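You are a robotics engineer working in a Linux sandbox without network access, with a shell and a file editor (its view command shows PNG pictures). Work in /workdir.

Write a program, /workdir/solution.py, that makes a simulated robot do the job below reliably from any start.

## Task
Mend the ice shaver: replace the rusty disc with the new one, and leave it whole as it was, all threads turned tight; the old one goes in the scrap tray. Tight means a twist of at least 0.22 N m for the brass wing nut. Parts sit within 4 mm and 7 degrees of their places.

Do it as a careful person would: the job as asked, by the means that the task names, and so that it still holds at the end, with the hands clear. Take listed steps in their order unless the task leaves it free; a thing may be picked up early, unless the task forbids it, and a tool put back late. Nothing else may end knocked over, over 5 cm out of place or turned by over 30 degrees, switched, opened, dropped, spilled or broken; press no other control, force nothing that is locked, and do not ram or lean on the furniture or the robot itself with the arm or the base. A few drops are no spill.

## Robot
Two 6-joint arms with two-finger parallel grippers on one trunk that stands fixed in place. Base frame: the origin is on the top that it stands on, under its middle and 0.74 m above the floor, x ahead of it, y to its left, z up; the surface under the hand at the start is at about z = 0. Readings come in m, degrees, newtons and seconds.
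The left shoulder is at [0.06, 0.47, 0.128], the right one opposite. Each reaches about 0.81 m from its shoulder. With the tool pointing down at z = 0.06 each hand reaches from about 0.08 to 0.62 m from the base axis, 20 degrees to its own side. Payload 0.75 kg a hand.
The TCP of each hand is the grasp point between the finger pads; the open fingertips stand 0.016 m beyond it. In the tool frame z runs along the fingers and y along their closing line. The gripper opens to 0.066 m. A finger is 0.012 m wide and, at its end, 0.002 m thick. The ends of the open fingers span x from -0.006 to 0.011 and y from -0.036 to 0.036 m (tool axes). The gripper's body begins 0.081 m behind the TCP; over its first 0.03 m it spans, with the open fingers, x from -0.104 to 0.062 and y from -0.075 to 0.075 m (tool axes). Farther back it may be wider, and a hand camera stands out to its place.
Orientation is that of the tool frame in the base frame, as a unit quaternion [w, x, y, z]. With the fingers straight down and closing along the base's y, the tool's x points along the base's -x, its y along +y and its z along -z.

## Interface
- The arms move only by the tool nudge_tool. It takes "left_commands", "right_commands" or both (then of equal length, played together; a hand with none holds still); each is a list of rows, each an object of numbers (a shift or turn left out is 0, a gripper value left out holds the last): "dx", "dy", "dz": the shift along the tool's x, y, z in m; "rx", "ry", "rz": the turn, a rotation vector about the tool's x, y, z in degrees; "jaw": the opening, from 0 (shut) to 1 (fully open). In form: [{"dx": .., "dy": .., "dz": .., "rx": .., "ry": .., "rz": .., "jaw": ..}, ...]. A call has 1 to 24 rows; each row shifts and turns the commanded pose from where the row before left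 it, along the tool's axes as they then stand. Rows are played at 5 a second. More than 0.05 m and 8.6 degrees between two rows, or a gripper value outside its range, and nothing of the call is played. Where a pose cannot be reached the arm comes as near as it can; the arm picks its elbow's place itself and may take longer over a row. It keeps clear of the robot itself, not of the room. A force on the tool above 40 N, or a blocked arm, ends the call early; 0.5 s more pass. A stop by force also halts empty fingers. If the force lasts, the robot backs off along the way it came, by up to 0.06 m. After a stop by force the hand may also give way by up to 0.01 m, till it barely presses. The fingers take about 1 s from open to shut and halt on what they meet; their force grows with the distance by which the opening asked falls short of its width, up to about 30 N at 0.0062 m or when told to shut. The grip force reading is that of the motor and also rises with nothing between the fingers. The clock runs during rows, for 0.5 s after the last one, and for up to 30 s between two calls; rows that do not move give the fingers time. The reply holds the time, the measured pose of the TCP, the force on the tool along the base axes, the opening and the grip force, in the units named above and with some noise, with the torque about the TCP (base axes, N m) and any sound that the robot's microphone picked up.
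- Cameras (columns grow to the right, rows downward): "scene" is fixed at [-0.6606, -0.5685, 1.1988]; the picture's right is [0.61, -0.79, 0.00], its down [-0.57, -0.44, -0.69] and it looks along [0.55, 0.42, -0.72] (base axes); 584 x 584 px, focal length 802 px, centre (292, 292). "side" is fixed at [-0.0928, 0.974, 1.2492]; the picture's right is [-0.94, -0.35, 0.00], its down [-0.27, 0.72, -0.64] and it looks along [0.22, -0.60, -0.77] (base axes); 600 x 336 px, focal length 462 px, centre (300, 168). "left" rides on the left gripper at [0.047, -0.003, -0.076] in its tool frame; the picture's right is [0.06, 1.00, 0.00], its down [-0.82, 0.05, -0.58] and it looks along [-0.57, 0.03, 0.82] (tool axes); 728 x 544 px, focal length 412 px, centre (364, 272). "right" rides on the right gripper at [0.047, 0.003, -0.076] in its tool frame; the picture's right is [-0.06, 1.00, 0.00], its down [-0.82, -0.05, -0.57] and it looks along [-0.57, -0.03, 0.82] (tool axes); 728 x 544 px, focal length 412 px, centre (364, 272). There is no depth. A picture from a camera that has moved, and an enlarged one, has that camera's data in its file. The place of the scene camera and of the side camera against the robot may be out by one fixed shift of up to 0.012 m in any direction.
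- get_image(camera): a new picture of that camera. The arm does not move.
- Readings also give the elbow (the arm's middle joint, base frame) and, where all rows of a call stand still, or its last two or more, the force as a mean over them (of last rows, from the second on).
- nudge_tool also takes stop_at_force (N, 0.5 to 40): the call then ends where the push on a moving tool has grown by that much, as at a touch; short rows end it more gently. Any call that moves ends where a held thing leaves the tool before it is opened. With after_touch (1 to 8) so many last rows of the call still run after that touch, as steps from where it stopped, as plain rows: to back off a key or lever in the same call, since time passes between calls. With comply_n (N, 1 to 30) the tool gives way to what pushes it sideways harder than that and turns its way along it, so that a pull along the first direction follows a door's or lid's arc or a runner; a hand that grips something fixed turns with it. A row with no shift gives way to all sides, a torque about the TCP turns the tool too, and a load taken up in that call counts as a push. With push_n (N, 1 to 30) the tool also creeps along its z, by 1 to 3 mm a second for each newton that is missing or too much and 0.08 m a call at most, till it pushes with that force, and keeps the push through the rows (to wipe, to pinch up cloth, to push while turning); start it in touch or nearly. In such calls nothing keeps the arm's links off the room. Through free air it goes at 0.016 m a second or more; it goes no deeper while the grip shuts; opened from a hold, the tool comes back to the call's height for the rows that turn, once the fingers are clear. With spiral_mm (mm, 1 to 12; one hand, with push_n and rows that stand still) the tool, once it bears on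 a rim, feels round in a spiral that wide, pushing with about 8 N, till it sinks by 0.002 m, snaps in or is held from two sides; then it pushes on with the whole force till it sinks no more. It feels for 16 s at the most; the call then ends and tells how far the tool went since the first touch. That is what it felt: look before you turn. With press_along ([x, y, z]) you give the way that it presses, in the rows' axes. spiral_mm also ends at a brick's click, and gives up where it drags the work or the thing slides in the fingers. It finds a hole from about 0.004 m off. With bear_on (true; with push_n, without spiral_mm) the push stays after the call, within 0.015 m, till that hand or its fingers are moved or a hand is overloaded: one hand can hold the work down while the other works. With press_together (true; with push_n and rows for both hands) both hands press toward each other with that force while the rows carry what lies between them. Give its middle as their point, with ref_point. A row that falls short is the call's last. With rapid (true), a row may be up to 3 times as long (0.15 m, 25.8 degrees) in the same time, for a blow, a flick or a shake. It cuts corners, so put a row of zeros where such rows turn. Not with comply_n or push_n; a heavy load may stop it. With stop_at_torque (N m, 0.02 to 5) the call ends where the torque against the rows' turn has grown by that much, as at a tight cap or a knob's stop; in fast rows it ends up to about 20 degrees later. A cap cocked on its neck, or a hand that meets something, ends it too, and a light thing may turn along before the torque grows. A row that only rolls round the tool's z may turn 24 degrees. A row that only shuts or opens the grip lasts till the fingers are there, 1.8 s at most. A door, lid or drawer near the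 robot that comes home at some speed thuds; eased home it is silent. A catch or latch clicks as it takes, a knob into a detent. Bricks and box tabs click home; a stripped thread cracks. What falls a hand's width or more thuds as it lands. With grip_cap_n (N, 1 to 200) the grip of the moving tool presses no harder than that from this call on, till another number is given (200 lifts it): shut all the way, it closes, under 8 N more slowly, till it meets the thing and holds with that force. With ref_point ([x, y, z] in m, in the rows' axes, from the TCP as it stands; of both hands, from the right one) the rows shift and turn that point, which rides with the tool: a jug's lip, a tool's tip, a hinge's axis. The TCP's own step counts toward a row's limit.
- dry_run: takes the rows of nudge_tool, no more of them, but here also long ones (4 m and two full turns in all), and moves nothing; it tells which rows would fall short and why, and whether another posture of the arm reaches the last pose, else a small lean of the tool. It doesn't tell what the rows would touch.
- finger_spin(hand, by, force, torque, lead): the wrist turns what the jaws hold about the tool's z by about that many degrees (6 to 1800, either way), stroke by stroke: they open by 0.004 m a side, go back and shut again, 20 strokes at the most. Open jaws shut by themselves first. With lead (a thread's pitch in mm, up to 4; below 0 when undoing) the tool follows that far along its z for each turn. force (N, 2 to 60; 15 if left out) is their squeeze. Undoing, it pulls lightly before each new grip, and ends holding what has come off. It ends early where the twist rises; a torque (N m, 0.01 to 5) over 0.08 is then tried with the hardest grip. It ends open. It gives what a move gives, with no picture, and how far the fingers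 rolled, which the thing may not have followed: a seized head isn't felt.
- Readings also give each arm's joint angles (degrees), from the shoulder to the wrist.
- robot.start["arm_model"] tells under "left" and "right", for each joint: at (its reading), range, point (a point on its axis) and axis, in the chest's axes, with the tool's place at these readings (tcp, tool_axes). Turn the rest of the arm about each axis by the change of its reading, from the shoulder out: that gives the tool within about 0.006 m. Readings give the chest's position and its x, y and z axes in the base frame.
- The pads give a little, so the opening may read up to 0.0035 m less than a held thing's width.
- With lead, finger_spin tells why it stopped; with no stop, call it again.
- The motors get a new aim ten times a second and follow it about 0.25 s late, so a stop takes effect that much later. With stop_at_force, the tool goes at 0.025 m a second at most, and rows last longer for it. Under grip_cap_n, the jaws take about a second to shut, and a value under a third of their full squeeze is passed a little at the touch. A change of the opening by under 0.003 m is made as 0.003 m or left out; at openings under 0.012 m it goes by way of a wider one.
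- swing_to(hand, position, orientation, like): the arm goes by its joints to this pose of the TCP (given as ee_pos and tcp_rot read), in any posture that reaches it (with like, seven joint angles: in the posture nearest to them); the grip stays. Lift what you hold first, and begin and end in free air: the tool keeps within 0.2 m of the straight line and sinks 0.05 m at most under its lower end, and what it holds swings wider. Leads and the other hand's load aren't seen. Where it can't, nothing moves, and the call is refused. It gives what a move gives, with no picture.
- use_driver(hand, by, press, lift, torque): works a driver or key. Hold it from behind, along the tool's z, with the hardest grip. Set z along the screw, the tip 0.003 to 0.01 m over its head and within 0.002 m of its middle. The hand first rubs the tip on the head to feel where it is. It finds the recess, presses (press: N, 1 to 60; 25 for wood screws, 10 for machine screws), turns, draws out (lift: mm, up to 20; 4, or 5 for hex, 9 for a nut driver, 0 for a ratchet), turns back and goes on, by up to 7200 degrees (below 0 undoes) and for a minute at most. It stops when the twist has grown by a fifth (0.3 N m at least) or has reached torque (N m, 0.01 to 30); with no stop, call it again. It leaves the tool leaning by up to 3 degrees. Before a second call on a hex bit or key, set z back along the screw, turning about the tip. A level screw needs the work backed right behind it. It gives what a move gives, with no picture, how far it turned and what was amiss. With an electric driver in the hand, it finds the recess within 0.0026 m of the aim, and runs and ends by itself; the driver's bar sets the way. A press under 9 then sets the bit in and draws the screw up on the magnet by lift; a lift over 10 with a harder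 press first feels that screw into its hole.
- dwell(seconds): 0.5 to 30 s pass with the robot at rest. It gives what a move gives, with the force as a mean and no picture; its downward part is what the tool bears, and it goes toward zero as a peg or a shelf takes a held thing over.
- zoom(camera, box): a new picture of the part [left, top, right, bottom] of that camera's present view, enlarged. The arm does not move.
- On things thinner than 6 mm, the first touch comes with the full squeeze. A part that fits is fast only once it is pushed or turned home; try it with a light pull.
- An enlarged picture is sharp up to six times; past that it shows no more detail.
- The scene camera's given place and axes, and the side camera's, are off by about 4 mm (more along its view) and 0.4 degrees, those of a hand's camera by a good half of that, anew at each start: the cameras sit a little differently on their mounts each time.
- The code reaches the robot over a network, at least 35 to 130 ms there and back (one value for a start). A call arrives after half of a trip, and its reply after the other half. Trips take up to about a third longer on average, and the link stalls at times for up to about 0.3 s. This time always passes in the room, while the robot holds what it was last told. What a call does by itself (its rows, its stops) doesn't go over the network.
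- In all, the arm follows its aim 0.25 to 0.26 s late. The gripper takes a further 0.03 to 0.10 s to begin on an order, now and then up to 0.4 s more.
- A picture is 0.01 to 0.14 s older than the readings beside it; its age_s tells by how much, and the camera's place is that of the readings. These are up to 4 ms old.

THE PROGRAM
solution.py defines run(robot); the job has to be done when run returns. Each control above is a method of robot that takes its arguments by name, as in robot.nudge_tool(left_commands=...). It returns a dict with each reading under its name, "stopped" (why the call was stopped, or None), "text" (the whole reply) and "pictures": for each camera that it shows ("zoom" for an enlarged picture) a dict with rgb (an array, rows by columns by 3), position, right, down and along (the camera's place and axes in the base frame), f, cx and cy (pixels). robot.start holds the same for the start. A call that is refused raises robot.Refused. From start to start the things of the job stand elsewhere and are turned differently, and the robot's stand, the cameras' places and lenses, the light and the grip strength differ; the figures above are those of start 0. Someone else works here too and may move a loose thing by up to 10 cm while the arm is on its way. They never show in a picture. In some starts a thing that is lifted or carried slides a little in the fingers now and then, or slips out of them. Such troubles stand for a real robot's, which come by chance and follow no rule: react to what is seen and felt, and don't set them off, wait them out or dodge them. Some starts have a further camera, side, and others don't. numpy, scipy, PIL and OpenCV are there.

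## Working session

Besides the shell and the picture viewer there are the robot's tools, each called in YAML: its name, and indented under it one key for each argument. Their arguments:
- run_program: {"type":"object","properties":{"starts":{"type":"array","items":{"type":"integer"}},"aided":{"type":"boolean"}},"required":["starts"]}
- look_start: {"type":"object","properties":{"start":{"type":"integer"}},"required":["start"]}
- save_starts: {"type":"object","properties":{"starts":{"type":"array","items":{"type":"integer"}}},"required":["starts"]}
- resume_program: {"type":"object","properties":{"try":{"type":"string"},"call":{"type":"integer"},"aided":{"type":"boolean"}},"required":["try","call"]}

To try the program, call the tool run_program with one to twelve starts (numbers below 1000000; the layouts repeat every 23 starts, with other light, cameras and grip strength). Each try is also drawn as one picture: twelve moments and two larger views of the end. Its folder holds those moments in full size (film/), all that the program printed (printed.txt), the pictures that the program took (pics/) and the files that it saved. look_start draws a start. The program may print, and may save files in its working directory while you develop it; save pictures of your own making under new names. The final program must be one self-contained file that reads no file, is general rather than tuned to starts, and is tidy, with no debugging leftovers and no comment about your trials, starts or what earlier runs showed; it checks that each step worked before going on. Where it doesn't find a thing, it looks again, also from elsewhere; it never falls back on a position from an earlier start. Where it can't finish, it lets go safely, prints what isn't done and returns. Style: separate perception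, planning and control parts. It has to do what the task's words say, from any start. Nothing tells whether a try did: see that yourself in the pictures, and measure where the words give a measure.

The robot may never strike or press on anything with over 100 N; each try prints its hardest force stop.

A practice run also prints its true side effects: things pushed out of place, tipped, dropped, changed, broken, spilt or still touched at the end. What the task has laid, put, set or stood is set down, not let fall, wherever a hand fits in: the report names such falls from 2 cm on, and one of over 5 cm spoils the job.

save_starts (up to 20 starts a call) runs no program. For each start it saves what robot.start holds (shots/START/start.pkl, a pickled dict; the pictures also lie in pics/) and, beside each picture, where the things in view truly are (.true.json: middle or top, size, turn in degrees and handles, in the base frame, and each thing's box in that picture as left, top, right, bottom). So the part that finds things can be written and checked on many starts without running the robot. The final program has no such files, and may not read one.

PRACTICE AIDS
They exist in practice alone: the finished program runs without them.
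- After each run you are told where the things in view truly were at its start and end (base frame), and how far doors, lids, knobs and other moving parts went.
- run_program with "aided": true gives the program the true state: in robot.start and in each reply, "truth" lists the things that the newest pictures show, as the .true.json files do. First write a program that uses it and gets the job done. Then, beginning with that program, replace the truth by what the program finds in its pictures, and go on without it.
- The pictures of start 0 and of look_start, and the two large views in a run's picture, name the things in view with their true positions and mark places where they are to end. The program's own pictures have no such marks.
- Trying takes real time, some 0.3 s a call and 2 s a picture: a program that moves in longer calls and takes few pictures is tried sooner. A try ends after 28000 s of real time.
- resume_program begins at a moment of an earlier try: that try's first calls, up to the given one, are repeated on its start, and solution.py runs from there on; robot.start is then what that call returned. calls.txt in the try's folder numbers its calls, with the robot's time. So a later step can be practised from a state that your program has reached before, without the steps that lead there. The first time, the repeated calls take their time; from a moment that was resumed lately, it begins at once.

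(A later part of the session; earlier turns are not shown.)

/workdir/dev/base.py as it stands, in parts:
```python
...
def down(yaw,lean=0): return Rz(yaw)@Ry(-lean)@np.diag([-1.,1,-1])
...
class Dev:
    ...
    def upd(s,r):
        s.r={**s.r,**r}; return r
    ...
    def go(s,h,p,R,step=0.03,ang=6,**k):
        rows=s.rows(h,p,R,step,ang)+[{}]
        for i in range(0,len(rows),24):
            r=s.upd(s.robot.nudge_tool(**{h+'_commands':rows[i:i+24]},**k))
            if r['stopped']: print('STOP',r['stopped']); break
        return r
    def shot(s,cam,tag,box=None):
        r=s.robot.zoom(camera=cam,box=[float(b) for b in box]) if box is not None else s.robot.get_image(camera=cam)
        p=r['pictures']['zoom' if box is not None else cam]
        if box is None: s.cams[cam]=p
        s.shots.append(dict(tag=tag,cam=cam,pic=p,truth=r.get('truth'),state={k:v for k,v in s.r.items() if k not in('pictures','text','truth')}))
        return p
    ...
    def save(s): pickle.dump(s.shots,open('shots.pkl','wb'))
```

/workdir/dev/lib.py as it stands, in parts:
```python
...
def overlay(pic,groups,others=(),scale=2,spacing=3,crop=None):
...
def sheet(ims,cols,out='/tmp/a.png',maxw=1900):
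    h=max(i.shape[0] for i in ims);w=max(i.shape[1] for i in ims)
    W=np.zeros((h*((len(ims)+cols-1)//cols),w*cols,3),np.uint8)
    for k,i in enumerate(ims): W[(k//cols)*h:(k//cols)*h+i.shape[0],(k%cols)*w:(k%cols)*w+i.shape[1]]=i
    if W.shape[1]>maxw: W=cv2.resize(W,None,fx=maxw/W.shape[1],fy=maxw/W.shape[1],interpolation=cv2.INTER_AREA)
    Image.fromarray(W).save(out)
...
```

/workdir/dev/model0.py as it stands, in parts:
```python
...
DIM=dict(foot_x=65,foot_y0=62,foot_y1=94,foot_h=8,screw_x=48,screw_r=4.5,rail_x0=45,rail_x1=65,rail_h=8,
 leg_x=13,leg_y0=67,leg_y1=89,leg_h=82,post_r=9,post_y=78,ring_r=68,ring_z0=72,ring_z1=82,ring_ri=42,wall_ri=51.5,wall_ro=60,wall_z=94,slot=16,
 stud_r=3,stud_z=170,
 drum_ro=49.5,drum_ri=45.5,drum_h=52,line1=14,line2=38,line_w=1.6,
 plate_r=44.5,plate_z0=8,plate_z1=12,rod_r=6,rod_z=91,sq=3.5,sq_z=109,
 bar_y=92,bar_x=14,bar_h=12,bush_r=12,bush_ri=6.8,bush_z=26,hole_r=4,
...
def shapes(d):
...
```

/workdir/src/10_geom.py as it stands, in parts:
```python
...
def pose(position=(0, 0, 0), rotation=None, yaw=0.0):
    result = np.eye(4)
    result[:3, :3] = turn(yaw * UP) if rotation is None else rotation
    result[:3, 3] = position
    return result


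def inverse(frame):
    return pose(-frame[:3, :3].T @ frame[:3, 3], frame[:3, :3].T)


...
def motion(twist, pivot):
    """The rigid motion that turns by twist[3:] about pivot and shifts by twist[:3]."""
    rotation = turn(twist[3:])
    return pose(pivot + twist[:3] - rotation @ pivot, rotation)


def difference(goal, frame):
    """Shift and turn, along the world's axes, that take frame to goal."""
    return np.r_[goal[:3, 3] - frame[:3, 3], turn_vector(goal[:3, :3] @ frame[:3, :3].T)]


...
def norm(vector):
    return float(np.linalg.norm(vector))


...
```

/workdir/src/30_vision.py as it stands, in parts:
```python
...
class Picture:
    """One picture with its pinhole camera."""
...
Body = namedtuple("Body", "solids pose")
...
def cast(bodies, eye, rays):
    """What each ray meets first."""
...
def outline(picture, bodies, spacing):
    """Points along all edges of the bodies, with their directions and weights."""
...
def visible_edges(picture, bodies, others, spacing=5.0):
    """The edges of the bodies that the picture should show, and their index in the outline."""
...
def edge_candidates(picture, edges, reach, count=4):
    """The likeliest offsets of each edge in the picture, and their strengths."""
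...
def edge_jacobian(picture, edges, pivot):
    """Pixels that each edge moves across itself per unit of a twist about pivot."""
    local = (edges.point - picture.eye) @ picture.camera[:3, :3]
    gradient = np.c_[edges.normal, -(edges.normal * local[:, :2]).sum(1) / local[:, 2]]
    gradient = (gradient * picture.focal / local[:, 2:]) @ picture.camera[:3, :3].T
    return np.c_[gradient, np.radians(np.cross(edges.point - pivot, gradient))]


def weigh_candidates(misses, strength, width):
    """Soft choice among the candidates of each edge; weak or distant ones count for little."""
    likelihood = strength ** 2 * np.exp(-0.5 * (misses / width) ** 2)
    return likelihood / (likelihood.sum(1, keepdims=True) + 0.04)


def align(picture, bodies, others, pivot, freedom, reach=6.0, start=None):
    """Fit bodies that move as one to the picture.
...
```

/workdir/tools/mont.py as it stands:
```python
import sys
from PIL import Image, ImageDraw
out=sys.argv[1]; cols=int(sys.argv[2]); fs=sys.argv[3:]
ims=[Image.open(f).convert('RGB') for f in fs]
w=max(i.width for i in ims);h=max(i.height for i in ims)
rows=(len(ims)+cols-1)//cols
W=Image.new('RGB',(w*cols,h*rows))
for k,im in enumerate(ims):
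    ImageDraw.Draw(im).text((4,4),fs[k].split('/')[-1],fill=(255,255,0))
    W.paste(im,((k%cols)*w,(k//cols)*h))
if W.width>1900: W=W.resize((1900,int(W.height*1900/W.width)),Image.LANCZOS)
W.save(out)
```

View /tmp/a.png

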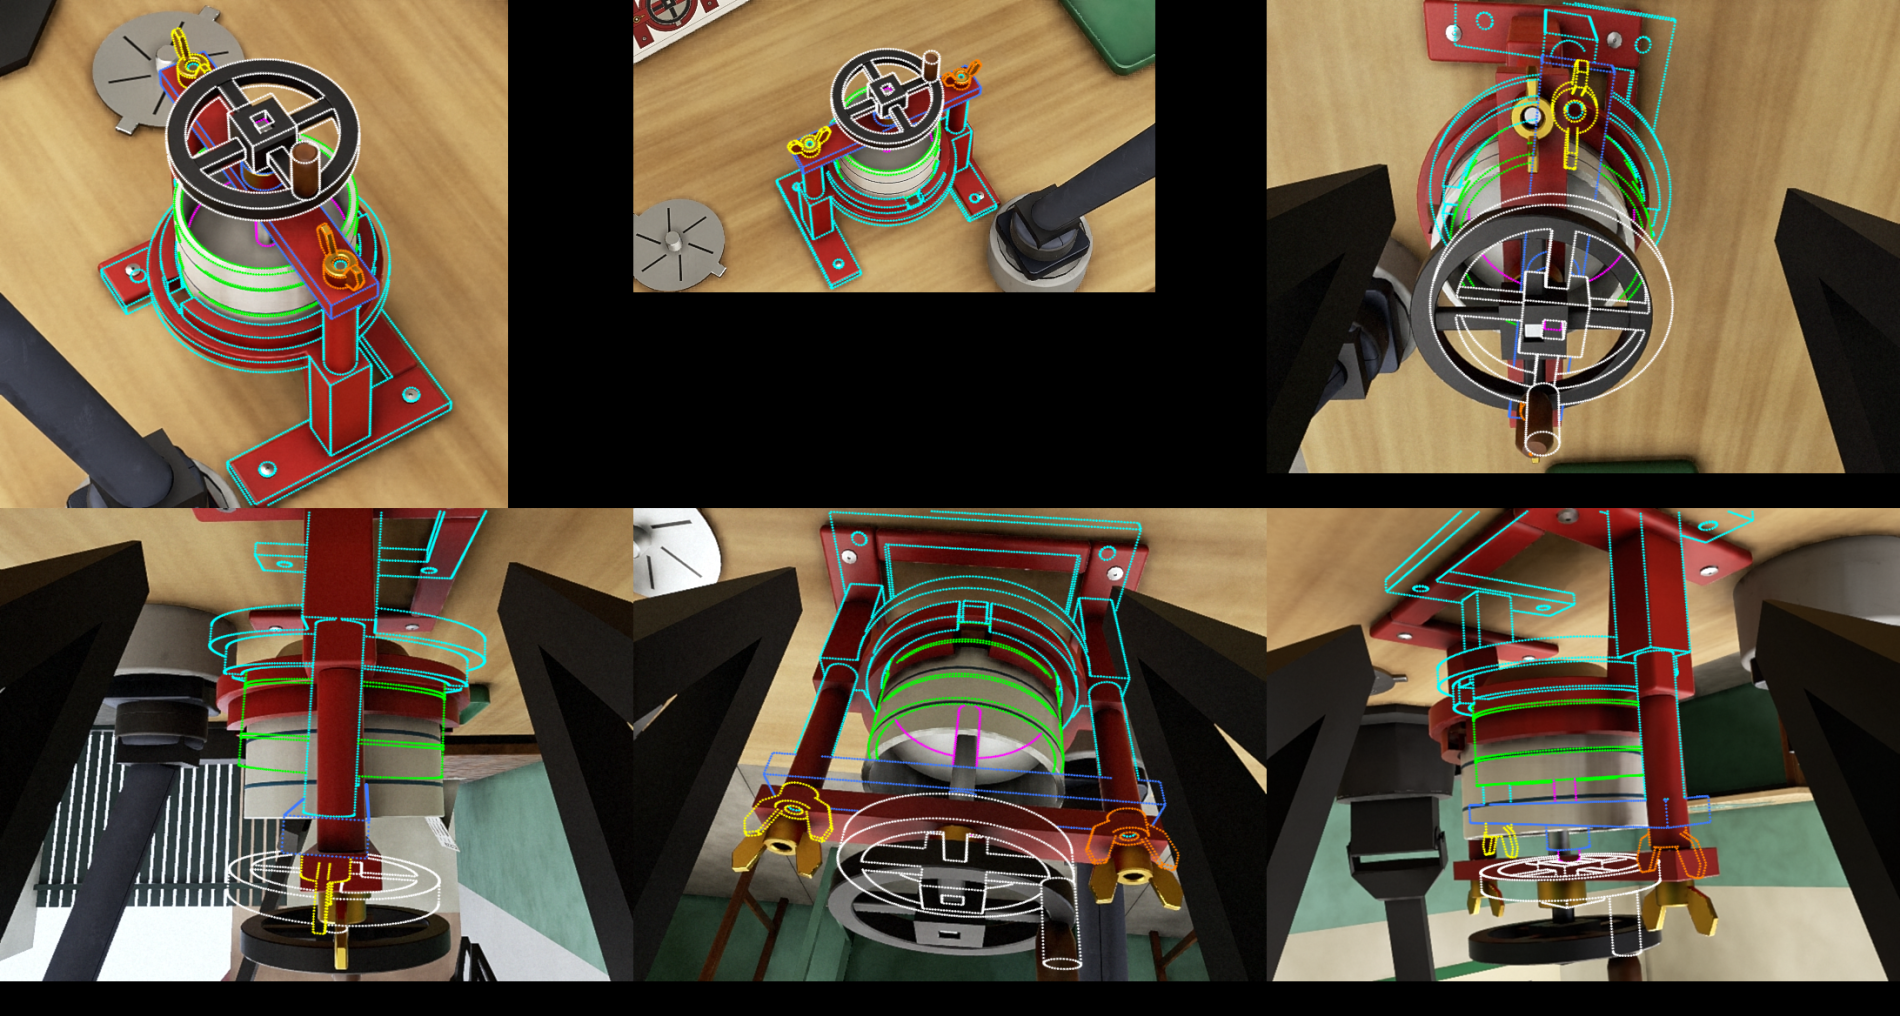

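```bash
cd /workdir; cat >> src/30_vision.py <<'E'


def redness(rgb):
    red, green, blue = np.moveaxis(rgb, -1, 0)
    return np.clip(((red - green - np.abs(green - blue)) / (red + green + 20) - 0.12) / 0.16, 0, 1)


def aim_at_red(picture, bodies, others, reach):
    """Turn of the camera that lays the drawn red paint over the red in the picture."""
    cell = 6
    margin = int(reach / cell) + 1
    columns, rows = picture.size // cell
    seen = cv2.resize(redness(picture.rgb[:rows * cell, :columns * cell]), (columns, rows),
                      interpolation=cv2.INTER_AREA)
    grid = np.stack(np.meshgrid(np.arange(-margin, columns + margin), np.arange(-margin, rows + margin)), -1)
    rays = picture.rays((grid.reshape(-1, 2) + 0.5) * cell - 0.5)
    drawn = (cast(bodies, picture.eye, rays).material == RED).reshape(grid.shape[:2]).astype(np.float32)
    free = (cast(others, picture.eye, rays).material == WOOD).reshape(grid.shape[:2])
    seen = (seen - 0.4) * free[margin:-margin, margin:-margin]
    scores = cv2.matchTemplate(cv2.GaussianBlur(drawn, (0, 0), 1), seen.astype(np.float32), cv2.TM_CCORR)
    shift = (margin - np.array(np.unravel_index(scores.argmax(), scores.shape))[::-1]) * cell
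    middle = grid[drawn > 0].mean(0) * cell if drawn.any() else picture.centre
    drawn_ray, seen_ray = picture.rays(np.array([middle, middle + shift]))
    return motion(np.r_[0, 0, 0, np.degrees(np.cross(seen_ray, drawn_ray))], picture.eye)
E
cat > /tmp/t1.py <<'E'
exec(open('/workdir/dev/lib.py').read()); exec(open('/workdir/dev/model0.py').read())
shots=pickle.load(open('/workdir/runs/006_start3/shots.pkl','rb'))
S=shapes(DIM); C=pose((0.13,0.1,0))
B=[Body(S[n],C@pose(p)) for n,p in [('frame',(0,0,0)),('drum',(0,0,.086)),('spindle',(0,0,.092)),('bar',(0,0,.15)),('wheel',(0,0,.184)),('nut',(0,.078,.162)),('nut',(0,-.078,.162)),('old',(0,0,.082))]]
ims=[]; cam=None
for s in shots:
    p=Picture(s['pic']); t=time.time(); read=p.camera.copy()
    if s['tag'].endswith('z'): p.camera=cam
    elif s['tag']!='whole':
        p.camera=aim_at_red(p,B,[],80)@p.camera
    for reach in (20,10):
        m=align(p,B,[],p.eye,np.diag([.012]*3+[3]*3),reach=reach)
        p.camera=inverse(m.motion)@p.camera
    cam=p.camera; s['fit']=cam; s['support']=m.support
    print(s['tag'],round(m.support,2),int(m.count),difference(p.camera,read),round(time.time()-t,2))
    if s['tag'] in('L1z','L0z','L7z','R2z','L3z','R1zz'): ims.append(overlay(p,B,scale=1))
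sheet(ims,3)
pickle.dump(shots,open('/tmp/s6.pkl','wb'))
E
python3 /tmp/t1.py
```

```text
whole 0.34 1354 [ 0.008   0.0171  0.0227 -1.2517  0.7675  0.3691] 0.41
whole 0.75 794 [-0.0032  0.0133 -0.0024 -0.9032  0.1146 -0.4002] 0.27
L0 0.65 783 [ 0.005   0.0031 -0.0012  0.6361 -4.3544 -0.5091] 0.29
L0z 0.59 1276 [ 0.0057  0.0029 -0.0008  0.6975 -4.183  -0.5622] 0.37
L1 0.77 770 [ 0.0019  0.0002  0.0008  0.6176 -4.3351 -0.8427] 0.29
L1z 0.66 1095 [ 0.0019  0.0002  0.0009  0.6199 -4.3323 -0.7716] 0.35
L2 0.66 761 [ 0.0105  0.0096 -0.0086  0.5795 -4.1873 -1.9319] 0.29
L2z 0.63 1064 [ 0.0108  0.0053 -0.0062  1.5964 -4.1091 -2.0495] 0.35
L3 0.68 715 [ 0.003   0.0054 -0.0017  5.2204 -2.2682 -3.376 ] 0.28
L3z 0.61 968 [ 0.004   0.0039 -0.0026  4.8884 -1.7122 -3.7022] 0.34
L4 0.65 699 [ 0.0092  0.0053 -0.0054  1.7759 -4.1895 -1.3042] 0.28
L4z 0.59 1103 [ 0.0092  0.0063 -0.0062  1.4854 -4.3873 -1.447 ] 0.35
L5 0.65 757 [ 0.0061  0.0019 -0.0019  2.5731 -3.2021 -1.1542] 0.26
L5z 0.62 1334 [ 0.0071  0.0028 -0.0031  2.4696 -2.8677 -1.1088] 0.34
L6 0.65 970 [ 0.0019 -0.0066  0.0018  2.8174 -3.6088 -0.6484] 0.28
L6z 0.6 1614 [ 0.0026 -0.007   0.0006  2.8821 -3.3326 -0.7192] 0.36
L7 0.63 1161 [ 0.0029 -0.0027 -0.0012  3.129  -3.3087 -0.9865] 0.31
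L7z 0.63 1579 [ 0.004  -0.006  -0.0031  3.2345 -2.7133 -1.7488] 0.34
L8 0.68 937 [ 0.0003 -0.0067  0.0026  2.7551 -3.8074 -0.2983] 0.27
L8z 0.6 1615 [ 0.0021 -0.007   0.0003  2.8001 -3.212  -0.3623] 0.36
L9 0.65 849 [ 0.0036  0.0029 -0.001   1.5796 -3.879  -0.3628] 0.28
L9z 0.56 1360 [ 0.0037  0.0038  0.0002  1.5067 -3.9667 -0.4557] 0.36
L10 0.72 760 [ 0.0062  0.0044 -0.0055 -0.825  -4.7811 -1.4593] 0.29
L10z 0.56 1261 [ 0.0055  0.0037 -0.0049 -0.5081 -4.9969 -1.5021] 0.38
R0 0.3 627 [ 0.0037  0.0027  0.0028 -3.0491 -2.7751 -0.4381] 0.26
R0z 0.26 1142 [ 0.0056  0.0014  0.0011 -2.8478 -2.3293 -0.4402] 0.34
R0zz 0.23 1296 [-0.0038  0.007   0.005  -3.3945 -3.7111 -0.756 ] 0.4
R1 0.68 659 [ 0.0002  0.0003 -0.0054 -1.4034 -3.4706  1.3602] 0.29
R1z 0.64 914 [ 0.0007 -0.002  -0.0029 -1.8167 -3.6525  1.5434] 0.34
R1zz 0.62 972 [ 0.0022  0.003  -0.0022 -2.0843 -3.271   1.7827] 0.37
R2 0.63 888 [-0.0086 -0.0023  0.0004 -4.2928 -3.091   1.2923] 0.28
R2z 0.57 1376 [-0.0084 -0.0014 -0.0016 -4.0655 -2.668   1.5505] 0.35
R2zz 0.56 1580 [-0.0102 -0.0011 -0.0021 -4.0567 -2.5001  1.3547] 0.4
R3 0.68 620 [-0.0044  0.0015 -0.0019 -2.4484 -3.3187 -1.336 ] 0.26
R3z 0.57 1369 [-0.0016  0.0011 -0.0049 -2.3167 -2.5729 -1.2554] 0.35
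R3zz 0.48 1523 [-0.0027  0.0048 -0.0054 -2.3911 -2.7272 -0.9768] 0.44
```

View /tmp/a.png

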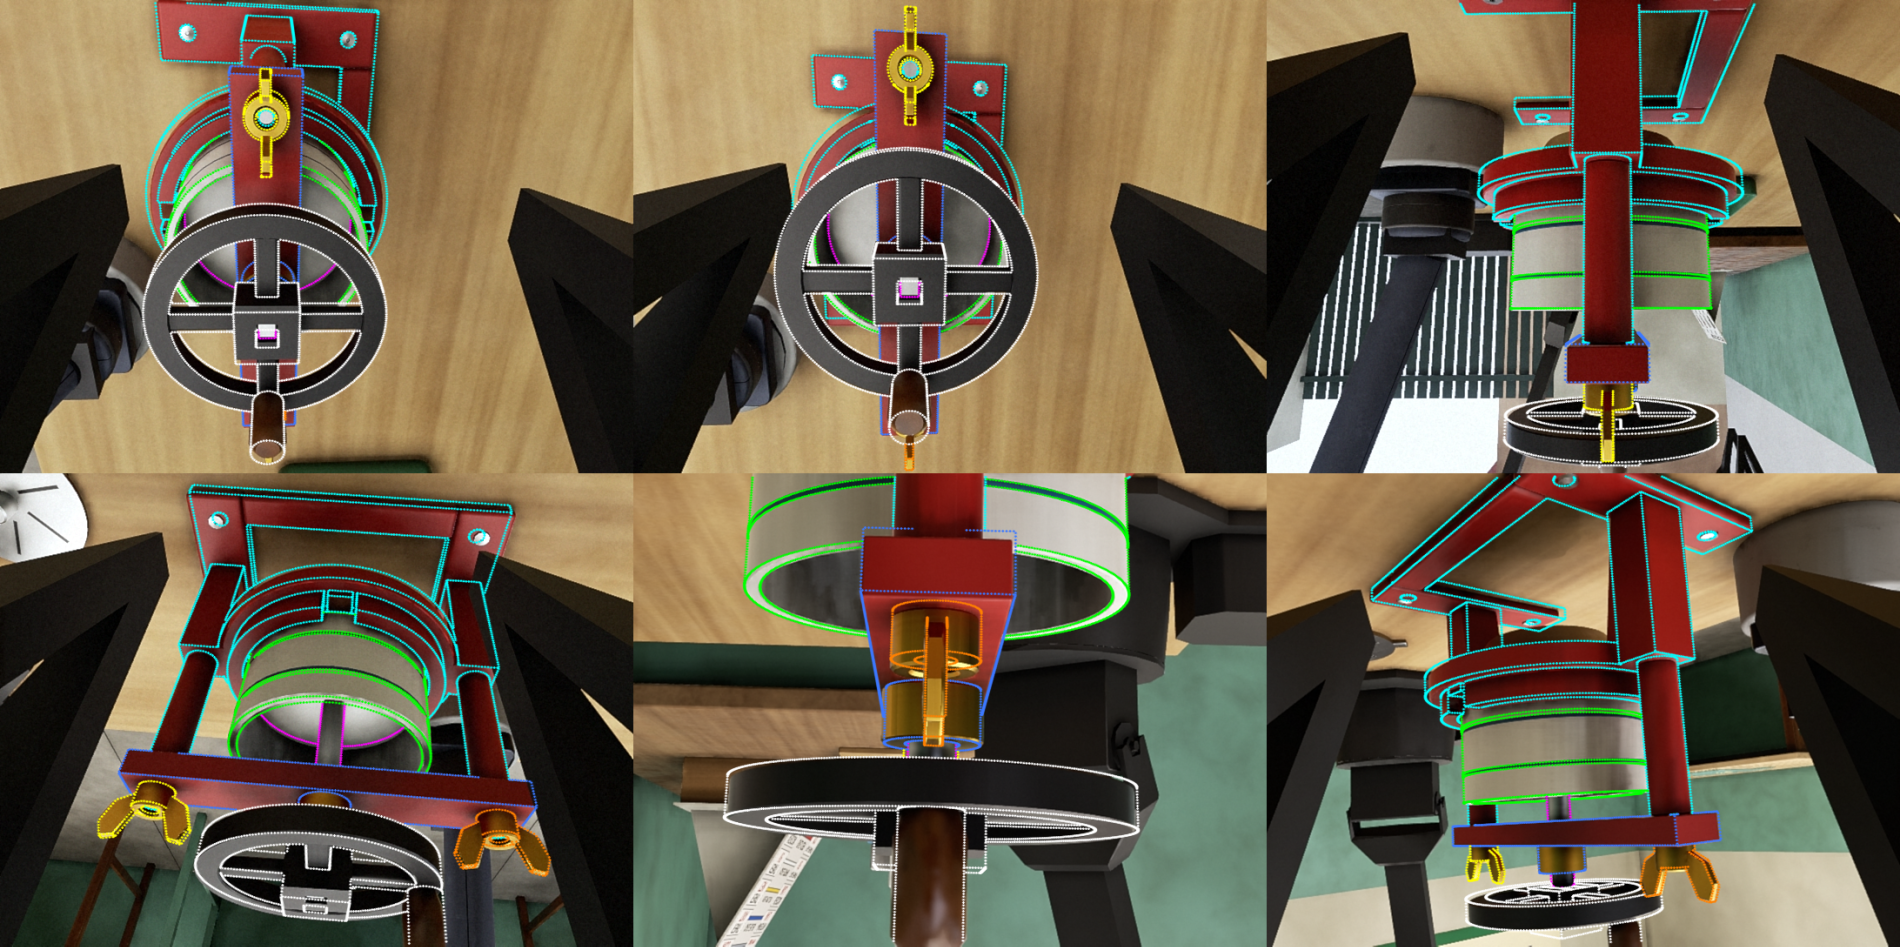

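```bash
cd /workdir; cat > dev/bundle.py <<'E'
# dimension fit: views = list of dict(pic=Picture, key=camera key, parts=[(name, pose key)]), poses = {key: pose}
def bundle(views,dims,poses,free_dims,free_poses,shapes,iters=4,reach=(6,4,3,3),cam_sig=(.01,2),extra=lambda v:[],dim_sig=2.0):
    dims=dict(dims); d0=dict(dims); keys=sorted({v['key'] for v in views},key=str)
    fp=list(free_poses)
    nd=len(free_dims); n=nd+6*len(fp)+6*len(keys)
    for it in range(iters):
        S=shapes(dims); Sd=[shapes({**dims,k:dims[k]+1e-3}) for k in free_dims]
        rows=[]
        for v in views:
            p=v['pic']; B=[Body(S[a],poses[k]) for a,k in v['parts']]
            e,idx=visible_edges(p,B,extra(v),4)
            off,st=edge_candidates(p,e,reach[min(it,len(reach)-1)])
            J=np.zeros((len(idx),n),np.float32); Je=edge_jacobian(p,e,p.eye)
            P0=outline(p,B,4)[0]
            for j,S1 in enumerate(Sd):
                P1=outline(p,[Body(S1[a],poses[k]) for a,k in v['parts']],4)[0]
                if P1.shape==P0.shape:
                    dP=(P1-P0)[idx]/1e-3; dP[np.linalg.norm(dP,axis=1)>0.01]=0
                    J[:,j]=(Je[:,:3]*dP).sum(1)
            owner=np.concatenate([np.full(len(outline(p,[b],4)[0]),i) for i,b in enumerate(B)])[idx]
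            for i,(a,k) in enumerate(v['parts']):
                if k in fp:
                    c=nd+6*fp.index(k); J[owner==i,c:c+6]=(edge_jacobian(p,e,poses[k][:3,3])*free_poses[k])[owner==i]
            c=nd+6*len(fp)+6*keys.index(v['key']); J[:,c:c+6]=Je*np.repeat(cam_sig,3)
            rows.append((J,off,st,e.weight))
        J,off,st,w=[np.concatenate(x) for x in zip(*rows)]
        x=np.zeros(n); prior=np.ones(n); prior[:nd]=1/dim_sig**2; x0=np.zeros(n); x0[:nd]=[dims[k]-d0[k] for k in free_dims]
        r=reach[min(it,len(reach)-1)]
        for width in np.geomspace(r/2,max(r/4,0.7),8):
            mis=off-(J@x)[:,None]; sh=weigh_candidates(mis,st,width)*w[:,None]/(width+1.5)**2
            H=J.T.astype(float)@(J*sh.sum(1)[:,None])+np.diag(prior)
            x=np.linalg.solve(H,J.T@(sh*off).sum(1)-prior*x0)
        sd=np.sqrt(np.diag(np.linalg.inv(H)))
        for j,k in enumerate(free_dims): dims[k]+=x[j]
        for j,k in enumerate(fp): poses[k]=motion(x[nd+6*j:nd+6*j+6]*free_poses[k],poses[k][:3,3])@poses[k]
        for v in views:
            c=nd+6*len(fp)+6*keys.index(v['key']); p=v['pic']
            p.camera=inverse(motion(x[c:c+6]*np.repeat(cam_sig,3),p.eye))@p.camera
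        print(it,'support',((np.where(np.abs(mis)<1.2,st,0).max(1)>0.25)@w)/w.sum(),flush=True)
    print(', '.join(f'{k}={dims[k]:.2f}({sd[j]:.2f})' for j,k in enumerate(free_dims)))
    return dims
E
cat > /tmp/t2.py <<'E'
exec(open('/workdir/dev/lib.py').read()); exec(open('/workdir/dev/model0.py').read()); exec(open('/workdir/dev/bundle.py').read())
shots=pickle.load(open('/tmp/s6.pkl','rb'))
C=pose((0.13,0.1,0))
L=[('frame',(0,0,0)),('drum',(0,0,.086)),('spindle',(0,0,.092)),('bar',(0,0,.15)),('wheel',(0,0,.184)),('nut',(0,.078,.162)),('nut',(0,-.078,.162)),('old',(0,0,.082))]
poses={i:C@pose(p) for i,(n,p) in enumerate(L)}
parts=[(n,i) for i,(n,p) in enumerate(L)]
views=[dict(pic=Picture(s['pic'],s['fit']),key=s['tag'].rstrip('z'),parts=parts,tag=s['tag']) for s in shots if s['support']>0.45 and s['tag']!='whole']
last={}
for v in views: v['pic'].camera=last.setdefault(v['key'],v['pic'].camera).copy()
DIM.update(hub_h=19,wall_ro=58,rail_x0=47)
fixed='post_y bar_y drum_h disc_r disc_h tab_x tab_w dk_r dk_h cut0 cut1 cut_w hole_r ring_ri plate_z0'.split()
fd=[k for k in DIM if k not in fixed]
dims=bundle(views,DIM,poses,fd,{4:np.array([.001,.001,1e-5,1,1,2]),5:np.array([.0003]*3+[.3,.3,2]),6:np.array([.0003]*3+[.3,.3,2]),2:np.array([.0005,.0005,1e-6,.5,.5,1])},shapes,iters=7,reach=(10,8,6,4,3,3))
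for k in (2,4,5,6): print(k,difference(poses[k],C))
S=shapes(dims); B=[Body(S[a],poses[k]) for a,k in parts]
sheet([overlay(v['pic'],B,scale=1.3) for v in views if v['tag'] in('L1z','L7z','R2z','R2zz')],2)
pickle.dump((dims,poses,{v['key']:v['pic'].camera for v in views}),open('/tmp/b1.pkl','wb'))
E
time python3 /tmp/t2.py
```

```text
0 support 0.7644090183723107
1 support 0.810440805120045
2 support 0.8164840371130359
3 support 0.8381665556785186
4 support 0.8564636777973152
5 support 0.8534638560066603
6 support 0.854459978538902
foot_x=64.48(0.06), foot_y0=64.97(0.07), foot_y1=97.68(0.06), foot_h=6.05(0.08), screw_x=47.50(0.10), screw_r=1.78(0.07), rail_x0=46.08(0.07), rail_x1=64.27(0.06), rail_h=5.73(0.15), leg_x=13.59(0.04), leg_y0=64.03(0.15), leg_y1=90.15(0.07), leg_h=80.96(0.11), post_r=8.80(0.02), ring_r=65.90(0.04), ring_z0=69.90(0.09), ring_z1=81.58(0.07), wall_ri=51.92(0.05), wall_ro=60.16(0.04), wall_z=93.71(0.06), slot=17.60(0.21), stud_r=3.07(0.09), stud_z=168.96(0.17), drum_ro=50.11(0.02), drum_ri=46.53(0.04), line1=14.76(0.04), line2=36.89(0.03), line_w=1.88(0.03), plate_r=44.61(0.11), plate_z1=12.66(0.15), rod_r=5.96(0.06), rod_z=90.34(0.36), sq=3.47(0.10), sq_z=108.80(0.14), bar_x=13.83(0.02), bar_h=11.83(0.03), bush_r=12.90(0.05), bush_ri=7.38(0.18), bush_z=26.11(0.06), hub=13.52(0.03), hub_h=18.62(0.05), hub_i=4.44(0.07), rim_ro=49.86(0.03), rim_ri=40.28(0.03), rim_z0=2.95(0.03), rim_z1=12.39(0.03), spoke_w=4.51(0.03), spoke_z0=5.30(0.06), spoke_z1=10.02(0.05), knob_y=41.87(0.08), knob_r=7.76(0.05), knob_z=39.52(0.17), nut_r=8.08(0.03), nut_ri=4.80(0.06), nut_h=10.67(0.07), wing_t=1.69(0.03), w0y=6.06(1.76), w0z=1.88(0.97), w1y=16.85(0.16), w1z=7.74(0.17), w2y=19.81(0.08), w2z=15.36(0.21), w3y=16.92(0.09), w3z=22.39(0.09), w4y=11.05(0.09), w4z=21.61(0.10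), w5y=6.03(0.75), w5z=8.99(1.86)
2 [ 0.0001 -0.      0.092  -0.008  -0.0686 -0.0725]
4 [-0.0001 -0.0001  0.184   1.3644 -0.1577  0.0216]
5 [ 0.0001  0.0784  0.1623  0.4987 -0.5116 -0.0618]
6 [ 0.0003 -0.0782  0.1624  0.2382 -0.5548 -0.4422]
real	1m42.324s
user	1m47.929s
sys	0m2.628s
```

View /tmp/a.png

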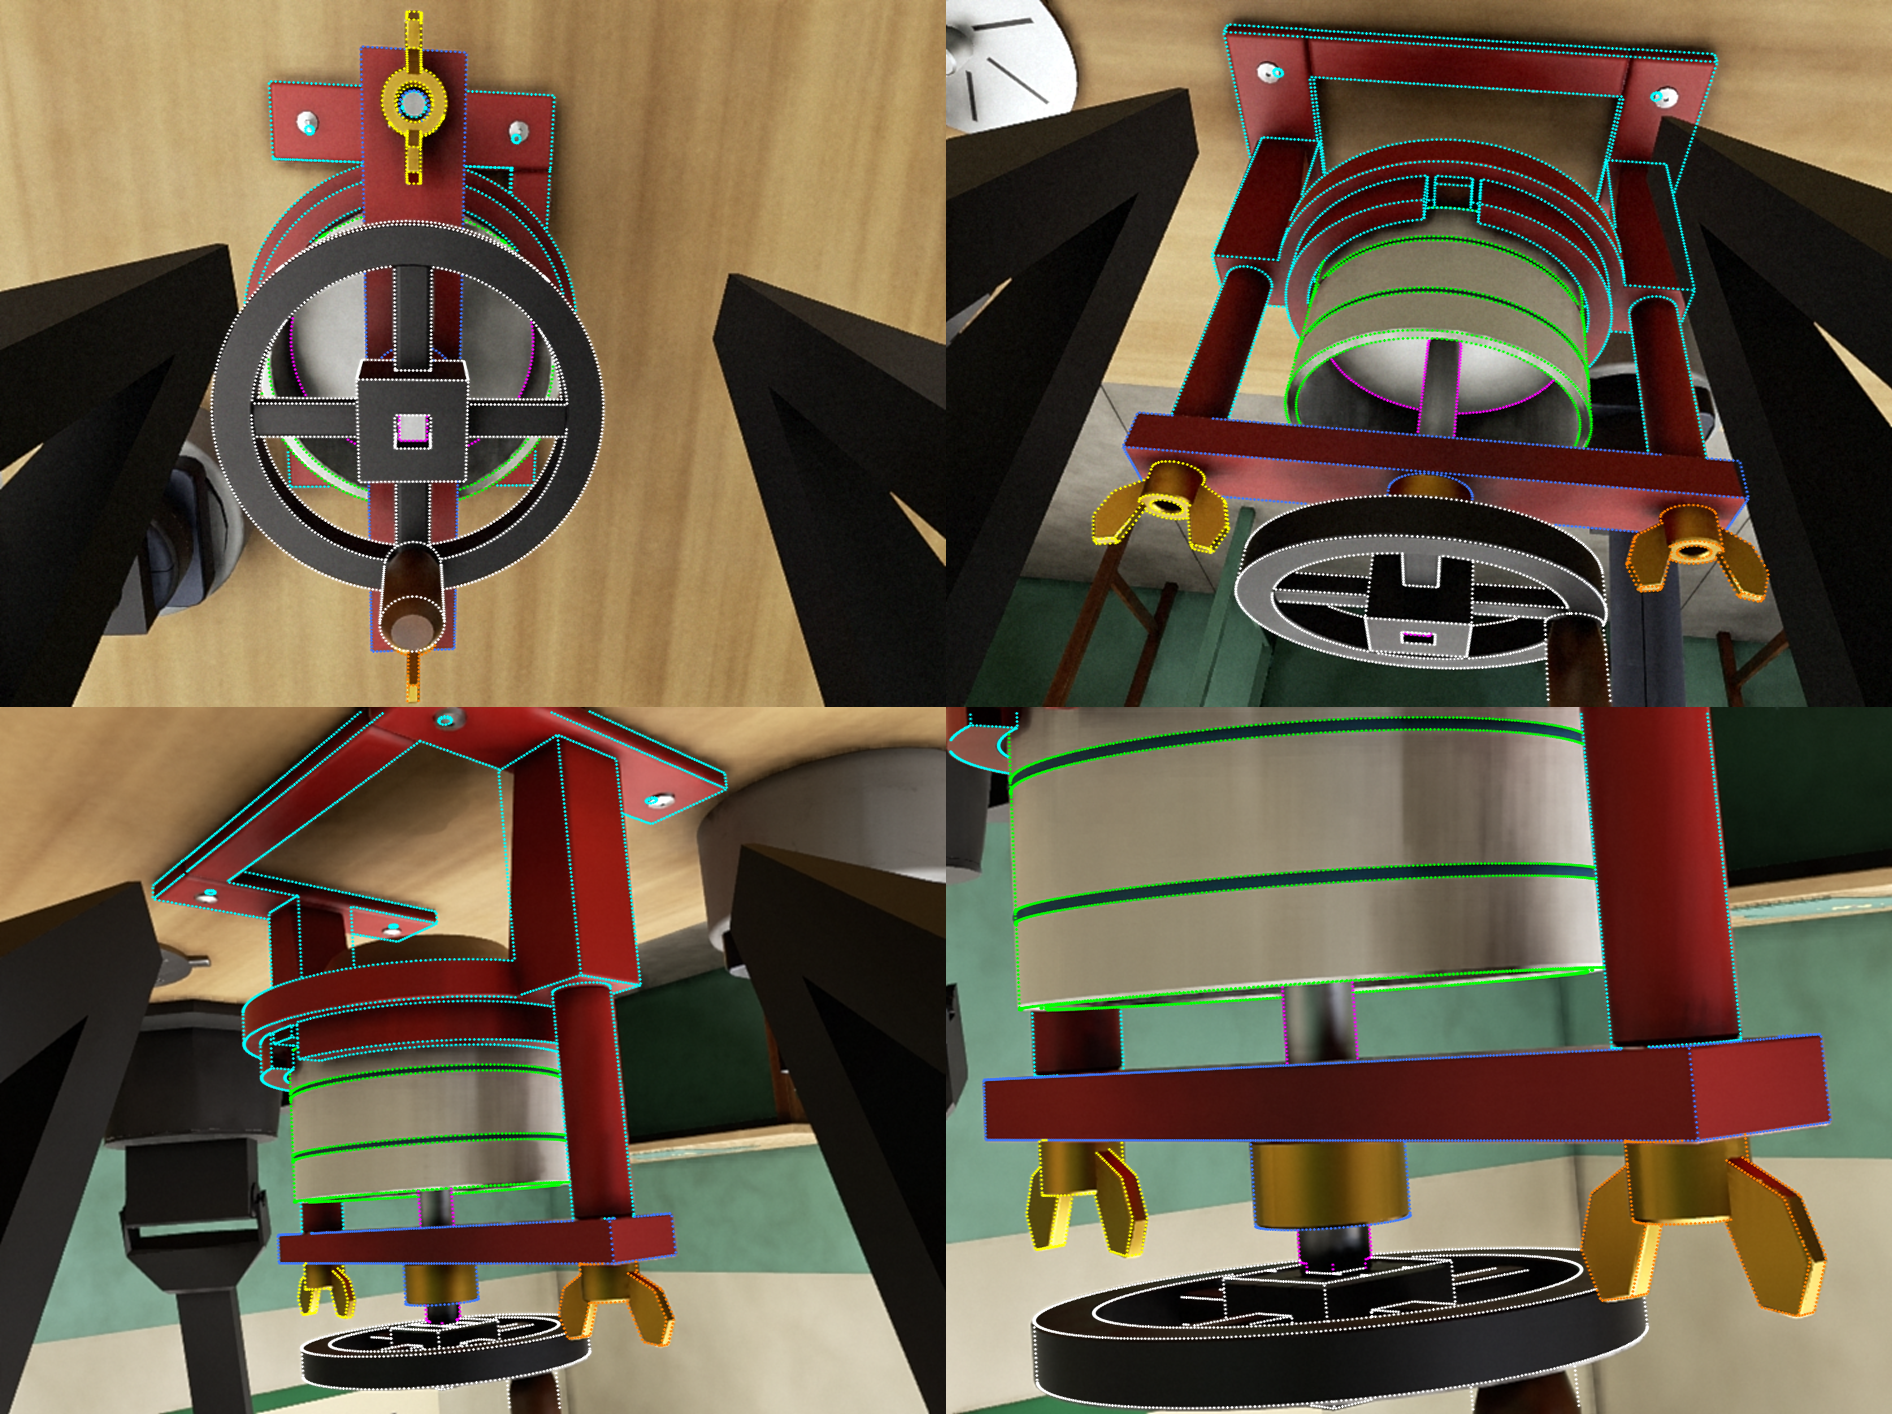

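```bash
cd /workdir; cat > solution.py <<'E'
import sys; sys.path.insert(0,'/workdir/dev')
from base import *
def run(robot):
    D=Dev(robot)
    T={t['name']:t for t in robot.start['truth']}
    C=np.array(T['cross bar']['centre'])*[1,1,0]
    rng=np.random.default_rng(1)
    D.go('left',[0.2,0.25,0.35],down(-60))
    D.go('left',[0.26,0.02,0.27],down(-80))
    D.go('left',[0.3,0.0,0.12],down(-80))
    for jaw in (1,.75,.5,.3,.15,0,1):
        D.upd(robot.nudge_tool(left_commands=[{'jaw':jaw},{},{}])); print(jaw,D.r['left_grip_width'],D.r['left_gripper_force'])
        D.shot('left',f'jaw{jaw}'); D.shot('left',f'jawz{jaw}',[182,110,546,382])
    D.go('left',[0.26,0.02,0.28],down(-80))
    D.go('left',C+[0.1,0.05,0.3],down(-80))
    for i in range(40):
        yaw=rng.uniform(-200,20) if i%2 else rng.uniform(-110,-70); d=rng.uniform(0.03,0.15); z=rng.uniform(0.27,0.32)
        p=C+[-d*np.cos(np.radians(yaw)),-d*np.sin(np.radians(yaw)),z]+rng.uniform(-.02,.02,3)*[1,1,0]
        p[0]=max(p[0],0.05)
        mid=Rot.from_matrix(D.cmd['left'][1]@np.diag([-1,1,-1.])).as_euler('zyx',degrees=True)[0]
        if mid>90: mid-=360
        if abs(mid-yaw)>150: D.go('left',p,down((mid+yaw)/2))
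        r=D.go('left',p,down(yaw,rng.uniform(0,5)))
        D.upd(robot.nudge_tool(left_commands=[{}]*3))
        D.shot('left',f'K{i}'); D.shots[-1]['cmd']=D.cmd['left']
    pickle.dump(robot.start['arm_model'],open('arm.pkl','wb'))
    D.save()
E
```

```text
(no output)
```

run_program:
  starts: [3,4,10]
  aided: true

```text
start 3: the program ran to its end; ended at 173 s after 146 calls; force stops 0; side effects: none; picture: runs/007_start3/film.png
truly, at the start (base frame, m): new disc middle [0.18, 0.316, 0.009], turned -58.0 degrees; ice drum middle [0.13, 0.1, 0.112], turned -90.0 degrees; press spindle middle [0.13, 0.1, 0.146], turned -90.0 degrees; cross bar middle [0.13, 0.1, 0.163], turned -90.0 degrees; hand wheel middle [0.13, 0.099, 0.206], turned -90.0 degrees; brass wing nut middle [0.13, 0.178, 0.174], turned -90.0 degrees; brass wing nut middle [0.13, 0.022, 0.173], turned -90.0 degrees; rusty disc middle [0.13, 0.1, 0.091], turned -90.0 degrees; shave tray top [0.21, -0.27, 0.004], turned -90.0 degrees; shaver leaflet middle [0.496, 0.329, 0.133], turned -82.0 degrees; scrap tray middle [0.21, -0.27, 0.011], turned -90.0 degrees
truly, at the end (base frame, m): new disc middle [0.18, 0.316, 0.009], turned -58.0 degrees; ice drum middle [0.13, 0.1, 0.112], turned -90.0 degrees; press spindle middle [0.13, 0.1, 0.146], turned -90.0 degrees; cross bar middle [0.13, 0.1, 0.163], turned -90.0 degrees; hand wheel middle [0.13, 0.099, 0.206], turned -90.0 degrees; brass wing nut middle [0.13, 0.178, 0.174], turned -90.0 degrees; brass wing nut middle [0.13, 0.022, 0.173], turned -90.0 degrees; rusty disc middle [0.13, 0.1, 0.091], turned -90.0 degrees; shave tray top [0.21, -0.27, 0.004], turned -90.0 degrees; scrap tray middle [0.21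, -0.27, 0.011], turned -90.0 degrees
1 0.066 0.0
0.75 0.0499 0.1
0.5 0.033 0.1
0.3 0.02 0.0
0.15 0.0099 0.0
0 0.0 22.4
1 0.066 0.0

start 4: the program ran to its end; ended at 185 s after 146 calls; force stops 0; side effects: none; picture: runs/007_start4/film.png
truly, at the start (base frame, m): new disc middle [0.244, 0.453, 0.009], turned -126.0 degrees; ice drum middle [0.13, 0.1, 0.112], turned -90.0 degrees; press spindle middle [0.13, 0.1, 0.146], turned -90.0 degrees; cross bar middle [0.13, 0.1, 0.163], turned -90.0 degrees; hand wheel middle [0.13, 0.099, 0.206], turned -90.0 degrees; brass wing nut middle [0.13, 0.178, 0.174], turned -90.0 degrees; brass wing nut middle [0.13, 0.022, 0.173], turned -90.0 degrees; shave tray top [0.21, -0.27, 0.004], turned -90.0 degrees; shaver leaflet middle [0.497, 0.367, 0.133], turned -93.0 degrees; scrap tray middle [0.21, -0.27, 0.011], turned -90.0 degrees
truly, at the end (base frame, m): new disc middle [0.244, 0.453, 0.009], turned -126.0 degrees; ice drum middle [0.13, 0.1, 0.112], turned -90.0 degrees; press spindle middle [0.13, 0.1, 0.146], turned -90.0 degrees; cross bar middle [0.13, 0.1, 0.163], turned -90.0 degrees; hand wheel middle [0.13, 0.099, 0.206], turned -90.0 degrees; brass wing nut middle [0.13, 0.178, 0.174], turned -90.0 degrees; brass wing nut middle [0.13, 0.022, 0.173], turned -90.0 degrees; rusty disc middle [0.13, 0.1, 0.091], turned -90.0 degrees; shave tray top [0.21, -0.27, 0.004], turned -90.0 degrees; scrap tray middle [0.21, -0.27, 0.011], turned -90.0 degrees
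1 0.0659 0.0
0.75 0.05 0.0
0.5 0.0331 0.0
0.3 0.0199 0.0
0.15 0.0101 0.1
0 0.0 26.4
1 0.0659 0.1

start 10: the program ran to its end; ended at 182 s after 146 calls; force stops 0; side effects: none; picture: runs/007_start10/film.png
truly, at the start (base frame, m): new disc middle [0.246, 0.369, 0.009], turned -33.0 degrees; ice drum middle [0.13, 0.1, 0.112], turned -90.0 degrees; press spindle middle [0.13, 0.1, 0.146], turned -90.0 degrees; cross bar middle [0.13, 0.1, 0.163], turned -90.0 degrees; hand wheel middle [0.13, 0.099, 0.206], turned -90.0 degrees; brass wing nut middle [0.13, 0.178, 0.174], turned -90.0 degrees; brass wing nut middle [0.13, 0.022, 0.173], turned -90.0 degrees; rusty disc middle [0.13, 0.1, 0.091], turned -90.0 degrees; shave tray top [0.21, -0.27, 0.004], turned -90.0 degrees; shaver leaflet middle [0.466, 0.434, 0.133], turned -85.0 degrees; scrap tray middle [0.21, -0.27, 0.011], turned -90.0 degrees
truly, at the end (base frame, m): new disc middle [0.246, 0.369, 0.009], turned -33.0 degrees; ice drum middle [0.13, 0.1, 0.112], turned -90.0 degrees; press spindle middle [0.13, 0.1, 0.146], turned -90.0 degrees; cross bar middle [0.13, 0.1, 0.163], turned -90.0 degrees; hand wheel middle [0.13, 0.099, 0.206], turned -90.0 degrees; brass wing nut middle [0.13, 0.178, 0.174], turned -90.0 degrees; brass wing nut middle [0.13, 0.022, 0.173], turned -90.0 degrees; rusty disc middle [0.13, 0.1, 0.091], turned -90.0 degrees; shave tray top [0.21, -0.27, 0.004], turned -90.0 degrees; scrap tray middle [0.21, -0.27, 0.011], turned -90.0 degrees
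1 0.066 0.1
0.75 0.05 0.0
0.5 0.033 0.1
0.3 0.02 0.1
0.15 0.01 0.1
0 0.0 25.4
1 0.0656 0.0
```

```bash
cd /workdir; ls -la --time-style=full-iso runs/*/printed.txt runs/*/solution.py | tail -12; d=runs/007_start3; python3 tools/mont.py /tmp/a.png 3 $(ls $d/pics/*left.png | sed -n '2p;4p;7p') $(ls $d/pics/*zoom.png | sed -n '1p;3p;6p')
```

```text
-rw-r--r-- 1 agent agent 1489 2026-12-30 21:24:24.019545418 +0000 runs/004_start3/printed.txt
-rw-r--r-- 1 agent agent  259 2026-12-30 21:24:20.693886833 +0000 runs/004_start3/solution.py
-rw-r--r-- 1 agent agent 9271 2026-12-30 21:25:48.215548495 +0000 runs/005_start3/printed.txt
-rw-r--r-- 1 agent agent 1737 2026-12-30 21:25:30.310097093 +0000 runs/005_start3/solution.py
-rw-r--r-- 1 agent agent 1061 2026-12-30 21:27:17.939010148 +0000 runs/006_start3/printed.txt
-rw-r--r-- 1 agent agent 1172 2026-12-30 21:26:47.618444815 +0000 runs/006_start3/solution.py
-rw-r--r-- 1 agent agent   91 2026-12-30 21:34:15.969426562 +0000 runs/007_start10/printed.txt
-rw-r--r-- 1 agent agent 1403 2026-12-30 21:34:02.257939479 +0000 runs/007_start10/solution.py
-rw-r--r-- 1 agent agent   94 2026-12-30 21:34:15.467967192 +0000 runs/007_start3/printed.txt
-rw-r--r-- 1 agent agent 1403 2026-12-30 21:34:02.347737984 +0000 runs/007_start3/solution.py
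-rw-r--r-- 1 agent agent   97 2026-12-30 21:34:15.253577334 +0000 runs/007_start4/printed.txt
-rw-r--r-- 1 agent agent 1403 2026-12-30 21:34:01.521710293 +0000 runs/007_start4/solution.py
```

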